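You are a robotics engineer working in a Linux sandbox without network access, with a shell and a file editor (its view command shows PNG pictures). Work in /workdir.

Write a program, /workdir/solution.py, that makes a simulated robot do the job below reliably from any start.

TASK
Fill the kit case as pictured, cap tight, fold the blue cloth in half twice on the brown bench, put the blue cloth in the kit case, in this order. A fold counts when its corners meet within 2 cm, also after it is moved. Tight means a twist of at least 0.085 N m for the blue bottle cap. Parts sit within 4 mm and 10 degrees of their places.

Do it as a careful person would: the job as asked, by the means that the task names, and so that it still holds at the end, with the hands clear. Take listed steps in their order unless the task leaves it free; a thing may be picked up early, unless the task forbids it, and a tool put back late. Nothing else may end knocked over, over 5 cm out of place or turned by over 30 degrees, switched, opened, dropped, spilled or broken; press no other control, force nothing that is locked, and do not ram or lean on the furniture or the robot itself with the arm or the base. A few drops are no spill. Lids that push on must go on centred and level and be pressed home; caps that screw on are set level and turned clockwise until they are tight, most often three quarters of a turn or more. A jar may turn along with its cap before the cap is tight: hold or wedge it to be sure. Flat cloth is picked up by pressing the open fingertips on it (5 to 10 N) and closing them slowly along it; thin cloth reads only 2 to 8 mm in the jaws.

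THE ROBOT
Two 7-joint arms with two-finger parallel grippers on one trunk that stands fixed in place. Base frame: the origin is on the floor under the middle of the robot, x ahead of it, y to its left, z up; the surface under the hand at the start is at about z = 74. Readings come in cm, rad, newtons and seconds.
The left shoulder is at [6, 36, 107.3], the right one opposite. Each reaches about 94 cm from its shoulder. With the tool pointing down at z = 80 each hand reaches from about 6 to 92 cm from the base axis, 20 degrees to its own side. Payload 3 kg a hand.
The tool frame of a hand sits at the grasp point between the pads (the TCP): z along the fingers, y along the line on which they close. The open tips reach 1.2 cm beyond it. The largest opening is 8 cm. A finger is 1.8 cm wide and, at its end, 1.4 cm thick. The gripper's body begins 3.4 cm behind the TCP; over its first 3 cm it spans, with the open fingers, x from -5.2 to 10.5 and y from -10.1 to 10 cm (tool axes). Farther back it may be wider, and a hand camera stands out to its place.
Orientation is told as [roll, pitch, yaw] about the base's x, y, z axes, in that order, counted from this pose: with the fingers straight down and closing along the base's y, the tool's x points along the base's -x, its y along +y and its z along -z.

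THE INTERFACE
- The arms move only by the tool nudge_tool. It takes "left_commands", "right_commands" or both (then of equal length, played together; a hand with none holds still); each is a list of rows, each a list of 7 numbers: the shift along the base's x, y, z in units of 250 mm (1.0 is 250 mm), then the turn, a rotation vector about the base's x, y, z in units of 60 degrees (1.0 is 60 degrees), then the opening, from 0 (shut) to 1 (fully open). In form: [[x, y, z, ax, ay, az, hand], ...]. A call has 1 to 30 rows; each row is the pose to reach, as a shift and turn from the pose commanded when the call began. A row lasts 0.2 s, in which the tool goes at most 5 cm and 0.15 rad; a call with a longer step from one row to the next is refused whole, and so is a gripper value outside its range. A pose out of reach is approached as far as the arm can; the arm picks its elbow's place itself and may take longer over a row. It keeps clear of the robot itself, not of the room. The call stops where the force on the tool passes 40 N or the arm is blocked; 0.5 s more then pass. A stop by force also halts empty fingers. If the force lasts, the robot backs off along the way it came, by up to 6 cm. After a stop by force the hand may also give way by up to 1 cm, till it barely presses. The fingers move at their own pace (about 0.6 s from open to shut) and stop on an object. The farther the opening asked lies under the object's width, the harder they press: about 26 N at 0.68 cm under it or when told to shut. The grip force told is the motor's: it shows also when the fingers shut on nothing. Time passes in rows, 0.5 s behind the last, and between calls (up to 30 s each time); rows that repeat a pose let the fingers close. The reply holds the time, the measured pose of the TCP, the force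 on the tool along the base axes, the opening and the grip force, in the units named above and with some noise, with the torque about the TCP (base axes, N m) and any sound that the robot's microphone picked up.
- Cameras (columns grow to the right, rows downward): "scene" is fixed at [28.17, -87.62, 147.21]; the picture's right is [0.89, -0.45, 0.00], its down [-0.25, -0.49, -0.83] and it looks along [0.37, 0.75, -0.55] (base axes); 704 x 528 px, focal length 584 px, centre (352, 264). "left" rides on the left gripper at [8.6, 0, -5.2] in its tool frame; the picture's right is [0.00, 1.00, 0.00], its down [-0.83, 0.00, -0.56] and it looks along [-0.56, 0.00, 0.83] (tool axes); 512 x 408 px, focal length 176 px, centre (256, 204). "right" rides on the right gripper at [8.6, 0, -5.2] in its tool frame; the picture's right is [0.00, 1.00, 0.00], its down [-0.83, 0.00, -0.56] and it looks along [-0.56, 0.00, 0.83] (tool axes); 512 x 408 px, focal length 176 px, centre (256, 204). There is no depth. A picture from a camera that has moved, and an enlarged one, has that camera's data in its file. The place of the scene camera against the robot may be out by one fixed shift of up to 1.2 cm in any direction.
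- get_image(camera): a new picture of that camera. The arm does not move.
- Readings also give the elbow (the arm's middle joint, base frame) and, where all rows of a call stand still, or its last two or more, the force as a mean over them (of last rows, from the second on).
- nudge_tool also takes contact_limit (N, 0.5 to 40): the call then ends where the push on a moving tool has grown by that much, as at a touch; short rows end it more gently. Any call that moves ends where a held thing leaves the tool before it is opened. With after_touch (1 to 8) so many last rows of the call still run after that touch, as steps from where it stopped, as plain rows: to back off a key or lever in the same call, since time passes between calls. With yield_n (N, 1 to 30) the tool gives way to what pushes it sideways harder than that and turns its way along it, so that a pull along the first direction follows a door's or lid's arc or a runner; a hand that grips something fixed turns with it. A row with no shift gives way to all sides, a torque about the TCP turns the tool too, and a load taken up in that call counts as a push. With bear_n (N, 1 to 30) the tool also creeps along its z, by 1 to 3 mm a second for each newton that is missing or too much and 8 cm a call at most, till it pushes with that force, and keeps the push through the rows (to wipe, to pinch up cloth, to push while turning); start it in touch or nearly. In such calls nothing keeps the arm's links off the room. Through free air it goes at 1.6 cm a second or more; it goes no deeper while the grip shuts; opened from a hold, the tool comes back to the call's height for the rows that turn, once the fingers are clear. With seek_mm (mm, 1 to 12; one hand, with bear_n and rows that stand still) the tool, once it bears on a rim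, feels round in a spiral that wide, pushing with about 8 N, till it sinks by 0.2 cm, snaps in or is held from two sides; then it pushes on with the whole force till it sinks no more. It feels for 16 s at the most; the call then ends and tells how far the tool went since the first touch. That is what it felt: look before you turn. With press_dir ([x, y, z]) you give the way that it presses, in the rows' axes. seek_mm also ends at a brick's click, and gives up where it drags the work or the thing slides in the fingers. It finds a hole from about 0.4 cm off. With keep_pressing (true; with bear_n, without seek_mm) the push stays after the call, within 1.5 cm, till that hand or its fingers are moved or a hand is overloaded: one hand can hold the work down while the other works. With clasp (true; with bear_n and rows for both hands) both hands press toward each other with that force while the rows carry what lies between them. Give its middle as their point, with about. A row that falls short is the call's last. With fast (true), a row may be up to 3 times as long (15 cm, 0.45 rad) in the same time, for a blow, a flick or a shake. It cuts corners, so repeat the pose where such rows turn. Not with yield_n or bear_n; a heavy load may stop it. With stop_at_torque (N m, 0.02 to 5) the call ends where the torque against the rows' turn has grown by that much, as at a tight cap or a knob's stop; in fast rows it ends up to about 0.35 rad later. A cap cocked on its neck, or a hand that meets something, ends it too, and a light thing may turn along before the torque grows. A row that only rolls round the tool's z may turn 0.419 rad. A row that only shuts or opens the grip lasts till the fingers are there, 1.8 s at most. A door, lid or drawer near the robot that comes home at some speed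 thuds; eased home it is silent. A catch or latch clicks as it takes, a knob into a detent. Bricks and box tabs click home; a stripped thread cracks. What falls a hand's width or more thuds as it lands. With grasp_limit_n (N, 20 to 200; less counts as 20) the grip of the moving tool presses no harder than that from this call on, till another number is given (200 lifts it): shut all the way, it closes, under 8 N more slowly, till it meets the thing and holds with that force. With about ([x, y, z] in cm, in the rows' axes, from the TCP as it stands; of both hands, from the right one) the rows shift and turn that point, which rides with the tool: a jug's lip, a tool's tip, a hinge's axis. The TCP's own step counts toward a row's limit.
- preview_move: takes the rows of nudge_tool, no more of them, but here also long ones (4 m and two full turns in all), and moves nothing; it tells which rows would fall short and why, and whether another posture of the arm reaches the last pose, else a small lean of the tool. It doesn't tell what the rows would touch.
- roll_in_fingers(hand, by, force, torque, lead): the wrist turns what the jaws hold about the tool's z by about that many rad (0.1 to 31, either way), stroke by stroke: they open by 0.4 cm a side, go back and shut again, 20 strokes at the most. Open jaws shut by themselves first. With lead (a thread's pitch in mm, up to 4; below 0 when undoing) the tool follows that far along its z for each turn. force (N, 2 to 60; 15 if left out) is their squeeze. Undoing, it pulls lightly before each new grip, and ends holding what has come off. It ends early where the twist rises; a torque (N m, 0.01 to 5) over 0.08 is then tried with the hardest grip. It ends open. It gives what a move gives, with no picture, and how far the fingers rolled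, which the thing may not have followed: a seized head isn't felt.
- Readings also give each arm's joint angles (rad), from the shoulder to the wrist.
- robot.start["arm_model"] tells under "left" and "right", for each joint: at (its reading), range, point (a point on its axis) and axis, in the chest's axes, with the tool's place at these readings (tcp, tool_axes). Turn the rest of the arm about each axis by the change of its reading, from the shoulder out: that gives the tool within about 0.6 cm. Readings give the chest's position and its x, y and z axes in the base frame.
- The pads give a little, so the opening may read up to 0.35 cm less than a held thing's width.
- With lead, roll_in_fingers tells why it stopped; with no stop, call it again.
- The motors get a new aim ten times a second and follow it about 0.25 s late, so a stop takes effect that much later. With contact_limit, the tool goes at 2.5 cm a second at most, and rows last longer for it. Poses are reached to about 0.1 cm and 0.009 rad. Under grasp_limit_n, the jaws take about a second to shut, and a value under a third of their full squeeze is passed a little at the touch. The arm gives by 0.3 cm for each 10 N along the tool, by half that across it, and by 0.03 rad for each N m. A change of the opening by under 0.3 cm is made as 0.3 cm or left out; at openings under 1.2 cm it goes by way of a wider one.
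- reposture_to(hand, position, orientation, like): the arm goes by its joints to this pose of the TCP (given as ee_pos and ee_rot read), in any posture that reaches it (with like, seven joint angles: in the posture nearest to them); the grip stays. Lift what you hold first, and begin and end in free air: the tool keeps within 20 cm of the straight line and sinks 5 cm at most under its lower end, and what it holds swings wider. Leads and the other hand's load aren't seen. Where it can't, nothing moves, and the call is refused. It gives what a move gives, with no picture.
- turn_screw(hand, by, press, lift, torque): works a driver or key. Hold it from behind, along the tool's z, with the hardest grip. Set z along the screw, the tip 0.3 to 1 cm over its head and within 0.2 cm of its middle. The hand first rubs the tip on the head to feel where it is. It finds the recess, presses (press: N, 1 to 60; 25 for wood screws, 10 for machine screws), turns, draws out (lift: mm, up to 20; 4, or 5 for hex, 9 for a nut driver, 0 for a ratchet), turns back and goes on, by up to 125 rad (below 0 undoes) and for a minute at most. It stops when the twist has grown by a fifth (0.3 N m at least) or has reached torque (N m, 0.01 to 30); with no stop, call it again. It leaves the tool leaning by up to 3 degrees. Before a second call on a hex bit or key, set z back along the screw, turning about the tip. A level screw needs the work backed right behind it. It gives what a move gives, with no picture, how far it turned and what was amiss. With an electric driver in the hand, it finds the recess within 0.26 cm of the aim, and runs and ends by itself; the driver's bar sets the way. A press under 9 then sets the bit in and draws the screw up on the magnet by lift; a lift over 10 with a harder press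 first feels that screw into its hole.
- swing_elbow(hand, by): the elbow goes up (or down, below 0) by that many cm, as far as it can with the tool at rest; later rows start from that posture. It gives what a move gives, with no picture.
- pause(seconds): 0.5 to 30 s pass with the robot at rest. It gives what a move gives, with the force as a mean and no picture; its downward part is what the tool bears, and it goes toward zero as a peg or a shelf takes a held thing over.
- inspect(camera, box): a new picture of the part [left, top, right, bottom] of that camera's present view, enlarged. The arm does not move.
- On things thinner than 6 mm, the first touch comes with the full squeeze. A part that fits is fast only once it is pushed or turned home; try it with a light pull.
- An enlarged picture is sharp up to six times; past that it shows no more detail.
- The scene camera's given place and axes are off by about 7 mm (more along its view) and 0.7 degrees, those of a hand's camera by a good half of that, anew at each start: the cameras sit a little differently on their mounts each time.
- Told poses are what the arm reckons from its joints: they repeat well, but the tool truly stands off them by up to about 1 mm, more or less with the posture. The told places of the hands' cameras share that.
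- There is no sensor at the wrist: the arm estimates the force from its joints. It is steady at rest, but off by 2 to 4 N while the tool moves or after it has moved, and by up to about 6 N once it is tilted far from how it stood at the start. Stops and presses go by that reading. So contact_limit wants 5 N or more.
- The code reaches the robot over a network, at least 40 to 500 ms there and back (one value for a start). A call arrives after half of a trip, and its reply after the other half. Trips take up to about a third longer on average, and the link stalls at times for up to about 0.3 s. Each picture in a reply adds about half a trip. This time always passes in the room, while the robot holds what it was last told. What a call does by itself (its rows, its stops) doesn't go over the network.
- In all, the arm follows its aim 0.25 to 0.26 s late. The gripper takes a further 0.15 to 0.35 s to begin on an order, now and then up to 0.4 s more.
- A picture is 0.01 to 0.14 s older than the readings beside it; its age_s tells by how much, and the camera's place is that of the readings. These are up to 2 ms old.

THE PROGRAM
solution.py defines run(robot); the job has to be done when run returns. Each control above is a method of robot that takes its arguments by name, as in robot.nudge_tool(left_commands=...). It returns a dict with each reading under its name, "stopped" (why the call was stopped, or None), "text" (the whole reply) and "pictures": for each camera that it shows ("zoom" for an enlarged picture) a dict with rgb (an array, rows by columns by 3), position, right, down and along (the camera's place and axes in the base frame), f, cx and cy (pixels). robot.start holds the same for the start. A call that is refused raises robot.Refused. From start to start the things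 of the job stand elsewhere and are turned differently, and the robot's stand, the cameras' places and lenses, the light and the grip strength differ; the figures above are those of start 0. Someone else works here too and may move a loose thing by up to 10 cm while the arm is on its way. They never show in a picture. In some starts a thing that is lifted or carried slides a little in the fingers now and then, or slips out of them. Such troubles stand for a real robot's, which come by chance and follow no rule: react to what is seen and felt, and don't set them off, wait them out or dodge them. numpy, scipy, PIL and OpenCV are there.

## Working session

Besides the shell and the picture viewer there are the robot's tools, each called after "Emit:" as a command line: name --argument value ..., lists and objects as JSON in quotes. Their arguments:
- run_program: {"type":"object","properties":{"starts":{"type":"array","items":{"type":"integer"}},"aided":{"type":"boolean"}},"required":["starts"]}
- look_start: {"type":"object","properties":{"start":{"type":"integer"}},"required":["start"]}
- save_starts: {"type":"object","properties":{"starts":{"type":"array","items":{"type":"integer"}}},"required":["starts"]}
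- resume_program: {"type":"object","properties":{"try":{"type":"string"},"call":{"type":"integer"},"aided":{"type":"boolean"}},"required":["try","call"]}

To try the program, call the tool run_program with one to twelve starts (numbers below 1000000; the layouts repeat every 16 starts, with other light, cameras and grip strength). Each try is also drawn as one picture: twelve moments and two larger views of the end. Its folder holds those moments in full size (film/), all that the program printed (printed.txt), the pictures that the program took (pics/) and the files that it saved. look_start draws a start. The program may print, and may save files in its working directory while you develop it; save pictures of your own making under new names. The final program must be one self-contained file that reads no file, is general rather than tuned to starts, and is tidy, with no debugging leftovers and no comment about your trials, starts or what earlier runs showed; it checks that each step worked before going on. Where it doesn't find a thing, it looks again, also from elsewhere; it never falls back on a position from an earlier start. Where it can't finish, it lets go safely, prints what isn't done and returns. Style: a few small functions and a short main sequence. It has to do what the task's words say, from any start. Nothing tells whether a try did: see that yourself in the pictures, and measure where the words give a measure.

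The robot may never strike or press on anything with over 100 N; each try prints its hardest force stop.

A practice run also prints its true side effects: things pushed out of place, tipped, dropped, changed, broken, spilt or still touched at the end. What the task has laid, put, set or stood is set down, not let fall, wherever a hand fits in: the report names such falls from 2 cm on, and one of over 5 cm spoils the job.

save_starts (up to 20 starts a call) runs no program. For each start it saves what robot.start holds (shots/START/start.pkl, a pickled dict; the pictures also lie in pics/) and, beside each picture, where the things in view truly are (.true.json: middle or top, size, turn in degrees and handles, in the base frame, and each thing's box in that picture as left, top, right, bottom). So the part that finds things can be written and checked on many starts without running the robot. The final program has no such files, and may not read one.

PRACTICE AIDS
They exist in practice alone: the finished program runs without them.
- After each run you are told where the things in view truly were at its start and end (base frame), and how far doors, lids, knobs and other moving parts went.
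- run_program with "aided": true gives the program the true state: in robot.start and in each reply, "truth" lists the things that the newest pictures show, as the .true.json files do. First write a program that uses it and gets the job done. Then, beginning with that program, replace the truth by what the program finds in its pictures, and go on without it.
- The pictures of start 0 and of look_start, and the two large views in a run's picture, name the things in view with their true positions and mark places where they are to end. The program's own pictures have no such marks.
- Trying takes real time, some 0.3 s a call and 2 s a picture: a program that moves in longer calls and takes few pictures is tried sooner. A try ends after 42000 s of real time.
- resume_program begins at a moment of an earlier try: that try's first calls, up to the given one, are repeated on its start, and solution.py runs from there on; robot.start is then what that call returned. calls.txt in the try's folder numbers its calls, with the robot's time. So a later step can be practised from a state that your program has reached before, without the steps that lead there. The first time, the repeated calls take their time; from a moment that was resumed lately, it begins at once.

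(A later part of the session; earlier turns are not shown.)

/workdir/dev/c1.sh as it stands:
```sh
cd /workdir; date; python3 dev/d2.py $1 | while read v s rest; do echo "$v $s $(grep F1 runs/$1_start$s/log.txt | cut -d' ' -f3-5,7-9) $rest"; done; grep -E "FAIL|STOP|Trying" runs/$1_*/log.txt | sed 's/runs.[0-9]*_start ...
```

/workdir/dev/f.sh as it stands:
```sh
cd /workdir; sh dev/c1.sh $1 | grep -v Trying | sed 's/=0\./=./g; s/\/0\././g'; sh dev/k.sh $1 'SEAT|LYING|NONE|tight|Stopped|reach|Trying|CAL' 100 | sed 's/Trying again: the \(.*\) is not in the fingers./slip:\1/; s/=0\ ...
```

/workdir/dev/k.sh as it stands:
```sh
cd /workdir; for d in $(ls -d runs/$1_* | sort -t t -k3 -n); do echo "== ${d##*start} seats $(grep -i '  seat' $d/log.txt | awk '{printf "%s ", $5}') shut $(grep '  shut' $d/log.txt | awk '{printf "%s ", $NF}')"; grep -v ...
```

```bash
cd /workdir; sed -i 's/v=.*replace(.*)$/&; v=v or "-"/' dev/d2.py; sh dev/f.sh 162
```

```text
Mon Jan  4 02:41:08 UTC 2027
- 298 L 7 -2 R 3 5 B -4 -1 -1|1 6 0 =.9 dP -1 0 2|1 2 10 C -5 -2 -2|-1 0 1 =.8 wt1.4.12=.35 t0.5.29=.45 s0.2
- 299 L 6 -7 R 1 5 B 2 -3 -1|-1 2 -5 =1.0 dP -1 1 2|2 3 10 C -1 -3 0|1 0 2 =.9 wt1.3.13=.34 t0.7.24=.53 s0.1
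- 300 L 11 -3 R 8 7 B -1 2 -1|0 -3 -8 =1.3 dP -1 0 2|1 3 11 C -1 4 2|-1 -1 3 =.8 wt1.7.17=.48 t0.6.21=.34 s0.1
- 301 L 4 -4 R -2 4 B -4 -2 3|-1 3 -6 =1.2 dP -2 2 0|2 2 -2 C -5 6 8|-3 1 -12 =1.6 wt1.2.14=.34 t1.2.19=.36 s1.3 1.2 1.1 > -6 6 8|-3 2 -10 =1.6 > -5 7 9|-2 2 -9 =1.6 > -5 7 12|-2 3 -3 =1.8
- 302  -- []
- 303 L 7 -5 R 8 3 B -4 2 -3|0 12 3 =1.5 dP 0 0 1|1 1 3 C -4 2 -5|0 14 1 =1.7 wt1.5.17=.32 t0.9.23=.36 s1.4 1.2 1.3 rad) > -4 3 -11|0 14 3 =1.8 > -4 4 -11|0 14 2 =1.9 > -4 4 -5|1 12 8 =1.5
- 306 L 6 -5 R 5 3 B -5 0 -2|-1 -2 -8 =1.3 dP -1 -1 4|1 2 11 C -3 3 4|3 3 5 =.9 wt1.4.10=.51 t0.6.25=.38 s0.1
- 307 L 7 -6 R 7 3 B -3 3 0|-2 4 -3 =1.0 dP 0 -1 0|1 2 10 C -5 0 -3|-1 1 3 =.7 wt1.6.13=.49 t0.8.26=.63 s0.1
- 309 L 9 -4 R 5 5 B -2 3 -2|0 8 -3 =1.2 dP 0 -4 -5|1 -2 -6 C -6 -7 -14|-2 -5 -17 =2.3 wt1.4.16=.3 t0.6.25=.36 s1.3 0.4 > -6 -7 -14|-1 -2 -7 =1.8
- 310 L -1 -14 R 5 4 B -3 2 -3|-2 7 -4 =1.4 dP 0 -1 1|2 0 7 C -5 -3 -4|1 0 -2 =.8 wt1.4.12=.32 t0.9.27=.46 s0.2
- 311 L 30 -4 R -1 9 B 29 4 5|2 8 -5 =2.9 dP -2 1 0|3 4 7 C 23 18 17|12 21 11 =3.4 wt1.5.12=1.01 u1.17 t1.6.15=.26 t0.7.27=.78 s1.7 0.5 > 26 20 19|15 25 24 =3.7
- 312 L 8 -4 R 7 5 B -2 3 -1|-1 12 6 =1.6 dP -1 0 3|1 3 3 C -2 5 1|0 15 5 =1.8 wt1.4.13=.47 t0.5.26=.36 s1.1 0.7 0.8 > -2 7 -3|0 17 11 =2.0 > -2 7 -4|0 17 9 =2.0 > -2 9 -2|0 16 11 =2.0
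299 STOP #95 stopped in row 8 (right hand): the held thing left the tool; the commanded pose is now the measur
301 STOP #246 stopped in row 12 (right hand): the held thing left the tool; the commanded pose is now the meas
302 STOP #42 stopped in row 21 (left hand): the held thing left the tool; the commanded pose is now the measur
302 STOP #102 stopped in row 14 (left hand): the held thing left the tool; the commanded pose is now the measu
302 STOP #193 stopped in row 24 (right hand): the held thing left the tool; the commanded pose is now the meas
302 STOP #311 stopped in row 18 (right hand): the held thing left the tool; the commanded pose is now the meas
302 STOP #336 stopped in row 6 (right hand): the held thing left the tool; the commanded pose is now the measu
306 STOP #160 stopped in row 8 (right hand): the held thing left the tool; the commanded pose is now the measu
309 STOP #70 stopped in row 6 (left hand): the held thing left the tool; the commanded pose is now the measure
310 STOP #160 stopped in row 20 (left hand): the held thing left the tool; the commanded pose is now the measu
312 STOP #50 stopped in row 12 (right hand): the held thing left the tool; the commanded pose is now the measu
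runs/162_start302/log.txt:0

298 1 1 1 1 10 t1.0.17=.24 t1.0.11=.21 ; SEAT brush True 10 [83.27 83.3 80.9 ] [-0.02 -0.03] 0.99
299 1 1 1 1 1 t0.6.14=.23 t1.0.12=.18 ; slip:cap; slip:lid
300 1 7 3 1 4 t0.9.08=.2 t0.9.14=.22 ; SEAT cap True 7 [83.05 83.06 82.16] [ 0.02 -0.09] 1.14; SEAT brush True 4 [83.18 83.17 80.88] [0.11 0.02] 0.99
301 1 7 1 1 2 t1.0.14=.22 t1.0.16=.22 ; SEAT cap True 7 [83.01 83. 82.09] [ 0.11 -0.05] 1.16; slip:lid
302 1 2 1 ; slip:bottle; locate #58 right bottle [1.92 3.12] 60 LYING -119; locate #68 left bottle [1.63 3.07] -116 LYING -116; slip:bottle; locate #116 left bottle [-3.63 0.12] -2 LYING -2; #151 left hand out of reach, approached as far as the arm can: row 3 (row 3: joint 4 at its end (1; #152 left hand out of reach, approached as far as the arm can: row 2 (row 2: the arm would meet th; slip:cap; locate #207 right cap [0.76 0.42] 26 LYING 207; slip:pot; slip:pot; Stopped, as the pot is not in sight. Not done: filling the case, the first fold, the second fold, pu
303 1 3 1 2 1 t1.2.11=.19 t1.1.11=.21 ; #340 right hand out of reach, approached as far as the arm can: row 3 (row 3: joint 4 at its end (
306 1 5 1 1 8 t1.1.12=.22 t0.8.07=.22 ; SEAT cap True 5 [83.01 83. 82.12] [ 0.11 -0.08] 1.12; slip:pot; SEAT brush True 8 [83.31 83.3 80.91] [ 0. -0.05] 0.98
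307 1 3 1 2 8 t1.1.13=.23 t0.9.10=.23 ; tight False [ 59.68 -20.45 81.34]; SEAT brush True 8 [83.31 83.32 80.91] [-0.02 0.03] 0.99
309 1 1 1 1 2 t0.8.17=.21 t1.1.16=.21 ; slip:cap
310 1 2 3 1 1 t1.1.14=.2 t0.9.08=.23 ; slip:lid
311 1 1 2 1 1 t0.7.12=.21 t1.0.15=.36 
312 1 8 1 1 8 t1.0.14=.21 t1.1.13=.21 ; slip:bottle; SEAT cap True 8 [83.01 83.01 82.14] [0. 0.05] 1.14; SEAT brush True 8 [83.21 83.14 80.84] [ 0. -0.03] 0.98
```

```bash
cd /workdir && ls && wc -l src/* && cat src/a_head.py src/b_see.py
```

```text
__pycache__
dev
pics
runs
shots
solution.py
src
start0
tmp
  107 src/a_head.py
  222 src/b_see.py
  143 src/c_rig.py
  450 src/d_kit.py
  289 src/e_cloth.py
   29 src/z_main.py
 1240 total
"""Fill the care kit case, fold the blue cloth twice and lay it in the case.

Lengths are in cm and angles in degrees, in the base frame, unless a name says otherwise.
"""
from collections import namedtuple
from contextlib import suppress
from itertools import product

import cv2
import numpy as np
from scipy.optimize import least_squares
from scipy.spatial.distance import cdist
from scipy.spatial.transform import Rotation

X, Y, Z = np.eye(3)
SIDE = {"left": 1, "right": -1}
BENCH, FLOOR, RIM = 74.0, 74.4, 77.0  # heights of the bench top and of the case's floor and rim
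TIP = 1.2                             # fingertips beyond the tool point
HOVER = 89.0                          # tool height for close looks and for travel


class Failed(Exception):
    """A step could not be done."""


class Slipped(Failed):
    """A step went wrong in a way that a new attempt can mend."""


# ---------------------------------------------------------------- geometry

def unit(v):
    return v / np.linalg.norm(v)


def at(p, z):
    return np.array([p[0], p[1], z], float)


def gap(p, q):
    return np.hypot(p[0] - q[0], p[1] - q[1])


def way(angle):
    return np.array([np.cos(np.radians(angle)), np.sin(np.radians(angle)), 0.0])


def bearing(v):
    return np.degrees(np.arctan2(v[1], v[0]))


def spin(axis, angle):
    return Rotation.from_rotvec(np.radians(angle) * axis)


def facing(yaw):
    """Fingers straight down, the camera looking along way(yaw), the jaws closing across it."""
    return spin(Z, yaw) * spin(Y, 180)


def pitch(direction, angle):
    """The turn that tips what is upright toward this direction."""
    return spin(np.cross(Z, direction), angle)


def shoulder(hand):
    return np.array([6.0, 36.0 * SIDE[hand], 0.0])


def azimuth(hand, p):
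    return bearing(p - shoulder(hand))


def within_reach(hand, p):
    """The nearest point that is neither too near the shoulder nor too far from it."""
    away = at(p, 0) - shoulder(hand)
    return at(shoulder(hand) + unit(away) * np.clip(np.linalg.norm(away), 32, 82), p[2])


def lathe(*rings):
    """Points on a round body, given as (height, radius) pairs."""
    return np.array([z * Z + r * way(a) for z, r in rings for a in range(0, 360, 10)])


def block(dx, dy, low, high):
    return np.array([(x, y, z) for x in (-dx, dx) for y in (-dy, dy) for z in (low, high)])


# grip: height of the tool point over the foot; shape: the piece of the thing that has the colour.
Thing = namedtuple("Thing", "width height grip colour shape")
THINGS = {
    "bottle": Thing(3.4, 7.2, 4.4, "white", lathe((4.65, 1.78), (5.05, 1.75), (7.25, 0.92))),
    "cap": Thing(2.45, 1.6, 1.45, "navy", lathe((0.0, 1.21), (1.55, 1.26))),
    "pot": Thing(3.9, 4.3, 4.05, "red", lathe((0.1, 1.99), (3.7, 2.0), (4.3, 1.8))),
    "lid": Thing(4.0, 1.0, 1.4, "white", lathe((0.15, 2.06), (1.02, 2.07))),
    "brush": Thing(1.25, 9.4, 6.5, "black", lathe((7.05, 0.59), (8.7, 0.74), (9.25, 0.58))),
    "foam": Thing(6.0, 2.8, None, "slate", block(2.95, 10.28, 0.4, 2.8)),
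}
# Colours along the axis, as (colour, heights), that tell which way a fallen part points.
TAILS = {"bottle": (("white", (0.4, 0.8)), ("blue", (1.8, 2.5, 3.2, 3.9))),
         "brush": (("orange", (0.6, 1.5, 2.5, 3.5, 4.5, 5.2)),)}
# Half circles that show from the side: (height, radius, 0 for the near half or 180 for the far one, colour within).
EDGES = {"bottle": ((0.1, 1.7, 0, "white"), (1.77, 1.72, 0, "blue"), (4.55, 1.72, 0, "white")),
         "cap": ((0.03, 1.22, 0, "navy"), (1.62, 1.22, 180, "navy")),
         "pot": ((0.05, 1.95, 0, "red"), (3.55, 1.95, 0, "red"), (4.37, 1.7, 0, "red"), (4.33, 1.75, 180, "red")),
         "lid": ((0.0, 2.0, 0, "white"), (1.03, 2.0, 180, "white")),
         "brush": ((0.0, 0.5, 0, "orange"), (6.0, 0.57, 0, "black"), (7.2, 0.6, 0, "black"), (9.4, 0.55, 180, "black"))}


# ---------------------------------------------------------------- seeing

RAYS = np.array([way(a)[:2] for a in range(0, 360, 15)]).T


def neutral(rgb):
    """What grey looks like to this camera: the gripper's body if it shows, else as reckoned from the bench's brown."""
    body = np.log(np.median(rgb[-20:-4, 150:360], (0, 1)) + 2)
    tones = np.log(cv2.blur(np.float32(rgb[:255, 96:416]), (5, 5)) + 2).reshape(-1, 3)
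    tones = tones[(tones @ (1, 0, -1) > 0.2) & (abs(tones @ (1, -2, 1) + 0.05) < 0.13)]
    warm = tones @ (1, 0, -1)
    reckoned = np.median(tones[abs(warm - np.percentile(warm, 75)) < 0.08], 0) + (0.28, 0.51, 0.76) if len(warm) > 999 else body
    return np.exp(body if np.ptp(body - reckoned) < 0.06 else reckoned)


class View:
    """One picture with its camera; colours are taken relative to grey."""

    def __init__(self, picture, grey, mount):
        self.f, self.centre = picture["f"], np.array([picture["cx"], picture["cy"]])
        self.told = np.array(picture["position"]), np.array([picture[k] for k in ("right", "down", "along")])
        self.remount(mount)
        rgb = (cv2.GaussianBlur(np.float32(picture["rgb"]), (0, 0), 0.9) + 2) / grey
        red, green, blue = np.moveaxis(np.log(rgb), 2, 0)
        self.warm, self.purple = red - blue, red + blue - 2 * green
        self.brown = (self.warm > 0.3) & (abs(self.purple) < 0.13)
        self.light = rgb[..., 1] / (np.median(rgb[self.brown, 1]) if self.brown.mean() > 0.05 else 0.55)
        self.tone = np.log(self.light) + 0.5j * self.warm
        self.masks = self.classify()

    def remount(self, mount):
        """Apply a correction (shift, then turn in degrees) given in the camera's own axes."""
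        self.eye = self.told[0] + mount[:3] @ self.told[1]
        self.axes = Rotation.from_rotvec(np.radians(mount[3:])).as_matrix() @ self.told[1]

    def pixel(self, points):
        local = (points - self.eye) @ self.axes.T
        return self.centre + self.f * local[..., :2] / np.maximum(local[..., 2:], 1e-3)

    def point(self, pixels, z):
        ray = (pixels - self.centre) / self.f @ self.axes[:2] + self.axes[2]
        return self.eye + ray * (z - self.eye[2]) / np.minimum(ray[..., 2:], -1e-3)

    def sample(self, layer, points):
        """The layer's values at these points; nan outside the picture."""
        u, v = np.moveaxis(np.floor(self.pixel(points)).astype(int), -1, 0)
        inside = (u >= 0) & (v >= 0) & (u < layer.shape[1]) & (v < layer.shape[0])
        return np.where(inside, layer[v * inside, u * inside], np.nan)

    def classify(self):
        warm, purple, light = self.warm, self.purple, self.light
        return {"white": (warm > -0.2) & (warm < 0.27) & (light > 0.9) & (purple < 0.07),
                "black": (warm > -0.3) & (warm < 0.22) & (light < 1.15),
                "slate": (warm > -0.25) & (warm + 0.2 * light < 0.21),
                "navy": (warm < -0.05) & (purple > 0.04) & (light < 1.1),
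                "blue": (warm < -0.15) & (purple > -0.3),
                "pale": (warm > -0.25) & (warm < np.where(light > 1.4, 0.45, 0.25)),
                "wood": warm > 0.35,
                "orange": (warm > 0.64) & (purple < 0.15),
                "red": (warm > 0.05) & ((purple > 0.22) | (purple > 0.07) & (light > 1.3))}

    def outlines(self, colour):
        """The convex outline of each patch of this colour, as evenly spaced pixels."""
        size = 3 + 2 * int((0.3 if colour == "slate" else 0.1) * self.f / (self.eye[2] - BENCH))
        disc = cv2.getStructuringElement(cv2.MORPH_ELLIPSE, (size, size))
        mask = np.uint8(self.masks[colour])
        mask = cv2.morphologyEx(mask, cv2.MORPH_CLOSE if colour == "red" else cv2.MORPH_OPEN, disc)
        for contour in cv2.findContours(mask, cv2.RETR_LIST, cv2.CHAIN_APPROX_SIMPLE)[0]:
            if cv2.contourArea(contour, oriented=True) < -15:
                hull = cv2.convexHull(contour)[:, 0] + 0.5
                run = np.cumsum(np.linalg.norm(hull - np.roll(hull, 1, 0), axis=1))
                even = np.linspace(0, run[-1], 80, endpoint=False)
                yield np.stack([np.interp(even, run, c, period=run[-1]) for c in hull.T], 1)

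    def grain(self, points):
        """The size of a pixel at these points, in cm."""
        return (points.mean(0) - self.eye) @ self.axes[2] / self.f

    def excess(self, outline, points):
        """How far the outline reaches beyond the points' silhouette, in each direction."""
        return ((outline @ RAYS).max(0) - (self.pixel(points) @ RAYS).max(0)) * self.grain(points)

    def misfit(self, outline, points):
        """How far each point of the outline lies outside the points' silhouette."""
        pixels = self.pixel(points)
        hull = pixels[cv2.convexHull(np.float32(pixels), returnPoints=False)[:, 0]]
        normals = (np.roll(hull, -1, 0) - hull) @ [[0, -1], [1, 0]]
        normals /= np.linalg.norm(normals, axis=1, keepdims=True) + 1e-12
        return (outline @ normals.T - (hull * normals).sum(1)).max(1) * self.grain(points)


# place: the middle of the foot, on the surface; yaw: for a lying part, the way from its foot to its top.
Sighting = namedtuple("Sighting", "error place yaw lying view outline")


def posed(points, place, yaw, lying=False):
    if lying:
        points = spin(Y, 90).apply(points) + points[:, 0].max() * Z
    return spin(Z, yaw).apply(points) + place


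def fit(view, name, outline, level=BENCH, heading=None):
    """The pose that best explains the outline: upright, or lying along the heading."""
    shape, lying, yaw = THINGS[name].shape, heading is not None, heading or 0
    middle = posed(shape, level * Z, yaw, lying).mean(0)
    flat = view.point(outline, middle[2])
    start = at((flat.min(0) + flat.max(0)) / 2 - middle, level)
    if abs(view.excess(outline, posed(shape, start, yaw, lying)).mean()) > 0.15 * THINGS[name].width + 0.2:
        return None
    best = least_squares(lambda p: np.r_[view.misfit(outline, posed(shape, at(p, level), yaw + p[2], lying)),
                                         p[2] * (1 if name in TAILS else 0.002)], at(start, 0), loss="soft_l1", f_scale=0.05)
    return Sighting(np.percentile(abs(best.fun), 70), at(best.x, level), yaw + best.x[2], lying, view, outline)


def headings(view, name, outline, level):
    """The ways in which a fallen part with this outline may point."""
    if name not in TAILS:
        return range(0, 360, 60)
    shape, ways = THINGS[name].shape, np.array([way(a) for a in range(0, 360, 2)])
    head = view.point(outline.mean(0), level + shape[:, 0].max())
    votes = np.mean([np.mean([view.sample(view.masks[colour], head + (z - shape[:, 2].mean()) * ways) == 1 for z in heights], 0)
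                     for colour, heights in TAILS[name]], 0)
    return [bearing(ways[votes > 0.7].sum(0))] if votes.max() > 0.7 else []


def plausible(name, seen):
    """Does the outline fit, has it bench or cloth around it, and is a blue label there only on the bottle?"""
    view, thing = seen.view, THINGS[name]
    distance = np.linalg.norm(seen.place - view.eye)
    if seen.error > 0.06 + 0.004 * distance + 0.04 * thing.shape[:, 1].max() or distance > 65:
        return False
    middle = seen.outline.mean(0)
    if name == "brush" and view.sample(view.masks["black"], view.point(middle, BENCH)) != 1:
        return False
    if name == "foam" or seen.lying and name in TAILS:
        return True
    if seen.place[2] > BENCH and name not in TAILS:
        return seen.error < 0.04 + 0.002 * distance
    label = view.sample(view.masks["blue"], seen.place + lathe((2, 1.6), (3, 1.6))) == 1
    spokes = seen.outline - middle
    ring = view.point(seen.outline + spokes * (0.1 + 2.5 / np.linalg.norm(spokes, axis=1, keepdims=True)), BENCH)
    ground = view.sample(view.brown | (view.warm < -0.3) & (view.purple < 0.12), ring) == 1
    return ground.mean() > 0.45 and label.mean() > 0.1 if name == "bottle" else ground.mean() > 0.7


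def sightings(view, name, level=BENCH):
    """For each patch that may be the thing, its likeliest pose."""
    for outline in view.outlines(THINGS[name].colour):
        fits = [fit(view, name, outline, level)]
        if name in TAILS or name != "foam" and not (fits[0] and fits[0].error < 0.04):
            fits += [fit(view, name, outline, level, heading) for heading in headings(view, name, outline, level)]
        fits = [seen for seen in fits if seen and plausible(name, seen)]
        if fits:
            yield min(fits, key=lambda seen: seen.error + 0.03 * seen.lying)


def upside_down(name, seen):
    """Upright, the cap and the lid show a plain top and the pot shows its pale polish."""
    view, thing = seen.view, THINGS[name]
    rings = [np.median(view.sample(view.light, seen.place + lathe((thing.height, k * thing.width)))) for k in (0.1, 0.3, 0.4, 0.45)]
    return not seen.lying and name not in TAILS and (min(rings) > 0.75 * max(rings)) == (name == "pot")


def spot(view, name, near=None, level=BENCH):
    """The best sighting of the thing in this view, or None."""
    return min(sightings(view, name, level), default=None,
               key=lambda seen: seen.error + (0 if near is None else 0.02 * gap(seen.place, near)))


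def lattice(a, b):
    return np.array([i * a + j * b for i in range(-6, 7) for j in range(-6, 7)])


def match(view, edges, pivot, offsets, tilts=(0,)):
    """Of these offsets of a body's foot from the pivot, and tilts about it toward the camera, where its edges show best."""
    toward, scores = bearing(view.eye - pivot), np.zeros((len(tilts), len(offsets)))
    for score, tilt in zip(scores, tilts):
        turn = pitch(way(toward), tilt)
        for height, radius, side, colour in edges:
            spokes = turn.apply([way(toward + side + a) for a in range(-72, 73, 8)])
            arcs = pivot + turn.apply(offsets + height * Z)[:, None] + radius * spokes
            step = sum(np.sign(d) * view.sample(view.tone, arcs + d * spokes) for d in (-0.1, -0.06, -0.02, 0.02, 0.06, 0.1)) / 3
            within, beyond = (view.sample(view.masks[colour], arcs + d * spokes) == 1 if colour else 1 for d in (-0.2, 0.2))
            score += (np.nan_to_num(np.tanh(2 * abs(step))) * (0.3 + 0.7 * within) + 0.3 * (within > beyond)).mean(1) / len(edges)
        score -= min(abs(tilt), 15) / 300
    i, j = np.unravel_index(scores.argmax(), scores.shape)
    return offsets[j], tilts[i], scores.max()


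def see_seat(view, edges, place):
    """Where the upright thing with these edges stands near the place, and how clearly it shows."""
    for step in (0.08, 0.015):
        offset, _, score = match(view, edges, place, lattice(step * X, step * Y))
        place = place + offset
    return place, score


def see_held(view, name, grip, foot):
    """Where the foot of the held part is, and how far the part has swung in the fingers toward the camera."""
    toward, edges, most = unit(at(view.eye - grip, 0)), EDGES[name], 10 if name == "brush" else 45
    offset, tilt, _ = match(view, edges, grip, foot - grip - np.outer(np.arange(-0.5, 3.5, 0.08), Z), range(-most, most + 1))
    offset, tilt, score = match(view, edges, grip, offset + lattice(0.02 * Z, 0.025 * np.cross(Z, toward)), tilt + np.linspace(-2, 2, 13))
    if score < 0.3:
        return foot, None
    seen = grip + pitch(toward, tilt).apply(offset)
    return view.point(view.pixel(seen), foot[2]) if abs(seen[2] - foot[2]) < 0.3 else seen, tilt


def solve_mount(name, seen):
    """The camera correction that makes several sightings of one thing agree, and what misfit is left."""
    def residuals(p):
        mount, place, yaw, stretch, blur = p[:6], at(p[6:8], BENCH), p[8], p[9:11], p[11]
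        points = posed(THINGS[name].shape * (1 + at(stretch, 0)), place, yaw)
        for s in seen:
            s.view.remount(mount)
        misfits = [s.view.misfit(s.outline, points) + blur * s.view.grain(points) for s in seen]
        return np.r_[np.concatenate(misfits), 0.08 * mount, yaw / 100, 2 * stretch]
    start = np.r_[np.zeros(6), seen[0].place[:2], seen[0].yaw, np.zeros(3)]
    best = least_squares(residuals, start, loss="soft_l1", f_scale=0.03)
    return best.x[:6], np.percentile(abs(best.fun), 85)
```

```bash
cd /workdir && cat src/c_rig.py src/z_main.py
```

```text
# ---------------------------------------------------------------- the robot

LENS, LENS_AXES = (8.6, 0, -5.2), np.array([(0, 1, 0), (-0.83, 0, -0.56), (-0.56, 0, 0.83)])  # hand camera, in tool axes


class Rig:
    """Moves the hands to poses in the base frame and takes pictures with their cameras."""

    def __init__(self, robot):
        self.robot, self.state = robot, robot.start
        self.aim = {hand: (*self.pose(hand), 8.0) for hand in SIDE}
        self.sounds = ""
        self.mount = {hand: np.zeros(6) for hand in SIDE}
        self.grey = {hand: neutral(robot.start["pictures"][hand]["rgb"]) for hand in SIDE}

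    def pose(self, hand):
        turn = Rotation.from_euler("xyz", self.state[hand + "_ee_rot"]) * facing(0)
        return np.array(self.state[hand + "_ee_pos"]), turn

    def yaw(self, hand):
        """The hand's yaw, within the turn that its wrist has."""
        least = azimuth(hand, self.aim[hand][0]) - 135
        return least + (bearing(self.aim[hand][1].apply(Y)) - 90 - least) % 360

    def width(self, hand):
        return self.state[hand + "_width"]

    def sync(self, hand):
        """Take the measured pose as the commanded one; true while the hand presses on nothing."""
        self.aim[hand] = (*self.pose(hand), self.aim[hand][2])

    def move(self, paths, step=4.5, turn=0.14, rows=1, hold=0, **options):
        """Lead each hand through its (position, rotation, opening) points; None keeps a value. Tells of a stop."""
        tracks = {hand: [self.aim[hand]] for hand in paths}
        for points in zip(*paths.values()):
            legs = [(t[-1], [a if b is None else b for a, b in zip(t[-1], point)])
                    for t, point in zip(tracks.values(), points)]
            count = int(np.ceil(max(max(rows, np.linalg.norm(b[0] - a[0]) / step, (b[1] * a[1].inv()).magnitude() / turn)
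                                    for a, b in legs)))
            for track, (a, b) in zip(tracks.values(), legs):
                swing = (b[1] * a[1].inv()).as_rotvec()
                track += [(a[0] + k * (b[0] - a[0]), Rotation.from_rotvec(k * swing) * a[1], a[2] + k * (b[2] - a[2]))
                          for k in np.arange(1, count + 1) / count]
        tracks = {hand: track[1:] + track[-1:] * hold for hand, track in tracks.items()}
        for first in range(0, max(map(len, tracks.values())), 30):
            stopped = self.play({hand: track[first:first + 30] for hand, track in tracks.items()}, options)
            if stopped:
                return stopped
        return ""

    def play(self, tracks, options):
        commands = {}
        for hand, track in tracks.items():
            origin, turned, _ = self.aim[hand]
            commands[hand + "_commands"] = [
                np.r_[(p - origin) / 25, (r * turned.inv()).as_rotvec() * 3 / np.pi, np.clip(o / 8, 0, 1)].tolist()
                for p, r, o in track]
            self.aim[hand] = track[-1]
        self.state = self.robot.nudge_tool(**commands, **options)
        self.sounds += "".join(line for line in self.state["text"].splitlines() if line.startswith("heard"))
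        short = "out of reach" in self.state["text"] and any(np.linalg.norm(self.pose(h)[0] - self.aim[h][0]) > 0.7 for h in tracks)
        if self.state["stopped"] or "out of reach" in self.state["text"]:
            for hand in tracks:
                self.sync(hand)
        return self.state["stopped"] or ("out of reach" if short else "")

    def go(self, hand, position=None, rotation=None, opening=None, **options):
        return self.move({hand: [(position, rotation, opening)]}, **options)

    def travel(self, hand, position, yaw, opening=None):
        """Through free air: up first, then across, then down."""
        self.sync(hand)
        start = self.aim[hand][0]
        high = max(start[2], position[2])
        self.move({hand: [(at(start, max(start[2], min(high, HOVER))), None, None),
                          (within_reach(hand, at((start + position) / 2, high)), facing((self.yaw(hand) + yaw) / 2), None),
                          (at(position, max(position[2], min(high, HOVER + 4))), facing(yaw), opening),
                          (position, None, None)]}, step=3.5)

    def settle(self, hand, position, rotation):
        """Take out what the last move left of the way to this pose."""
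        for _ in range(4):
            self.sync(hand)
            error = self.aim[hand][0] - position + 4 * (self.aim[hand][1].apply(Z) - rotation.apply(Z))
            if np.linalg.norm(error) < 0.035 or self.go(hand, position, rotation, step=1):
                break

    def withdraw(self):
        """Open the fingers a little and lift both hands clear."""
        for hand in SIDE:
            self.sync(hand)
            position = self.aim[hand][0]
            if position[2] < HOVER:
                self.go(hand, opening=min(8, self.width(hand) + 1.5))
                self.go(hand, at(position, HOVER), step=2)

    def wandered(self, hand):
        return abs(self.state[hand + "_joint angles"][2]) > 0.5

    def choose(self, hand):
        """Leave the bench to this hand."""
        for each in SIDE:
            if each != hand or self.wandered(each):
                self.park(each)

    def park(self, hand):
        """Take the hand out of the other's way, and bring its elbow back up if it has wandered."""
        rest = at(shoulder(hand) + 38 * X + 23 * SIDE[hand] * Y, 100)
        if gap(rest, self.aim[hand][0]) > 1:
            self.travel(hand, rest, 0, 8)
        if self.wandered(hand):
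            turn = np.radians(azimuth(hand, rest))
            with suppress(self.robot.Refused):
                self.state = self.robot.reposture_to(hand=hand, position=rest.tolist(), orientation=[0, 0, 0],
                                                     like=[turn, -0.2, 0, 2.5, 0, 0.85, turn])
            self.sync(hand)

    def look(self, hand, target=None, half=7.0):
        """An enlarged picture: around the target, or else of all that lies short of the fingers."""
        box = [96, 0, 416, 255]
        if target is not None:
            position, rotation = self.pose(hand)
            ray = LENS_AXES @ (rotation.inv().apply(target - position) - LENS) - self.mount[hand][:3]
            u, v, w = self.robot.start["pictures"][hand]["f"] * at(ray, half) / max(ray[2], 5)
            w = np.clip(w, 43, 255)
            u, v = np.clip(256 + u, w, 512 - w), np.clip(204 + v, 0.797 * w, 408 - 0.797 * w)
            box = [int(u - w), int(v - 0.797 * w), int(u + w), int(v + 0.797 * w)]
        return View(self.robot.inspect(camera=hand, box=box)["pictures"]["zoom"], self.grey[hand], self.mount[hand])

    def calibrate(self, hand, name, place, stations):
        """Find how the hand's camera really sits by looking at one thing from stations (yaw, ahead, height)."""
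        seen = []
        for yaw, ahead, z in stations:
            yaw = max(yaw, azimuth(hand, place) - 100)
            self.travel(hand, within_reach(hand, at(place + ahead * way(yaw), z)), yaw, 8)
            seen.append(spot(self.look(hand, None if name == "foam" else place + 2 * Z), name, place))
        seen = [s for s in seen if s and not s.lying]
        mount, misfit = solve_mount(name, seen) if len(seen) > 2 else (None, np.inf)
        if misfit < 0.15:
            self.mount[hand] = mount
        return misfit < 0.15 and len(seen) > 3


def attempt(step, bench, *arguments):
    """Do a step with the cloth; after a slip, look again and start it over."""
    for _ in range(4):
        try:
            return step(bench, *arguments)
        except Slipped as trouble:
            print(f"Trying again: {trouble}.")
            bench.rig.withdraw()
    raise Failed("the cloth keeps slipping away")


def run(robot):
    rig = Rig(robot)
    undone = ["filling the case", "the first fold", "the second fold", "putting the cloth in the case"]
    try:
        bench = look_around(rig)
        fill_case(bench)
        undone.pop(0)
        middle = attempt(fold_toward_robot, bench)
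        undone.pop(0)
        middle = attempt(fold_leftward, bench, middle)
        undone.pop(0)
        attempt(stow, bench, middle)
        print("The job is done.")
    except (Failed, robot.Refused) as reason:
        print(f"Stopped, as {reason}. Not done: {', '.join(undone)}.")
    rig.withdraw()
```

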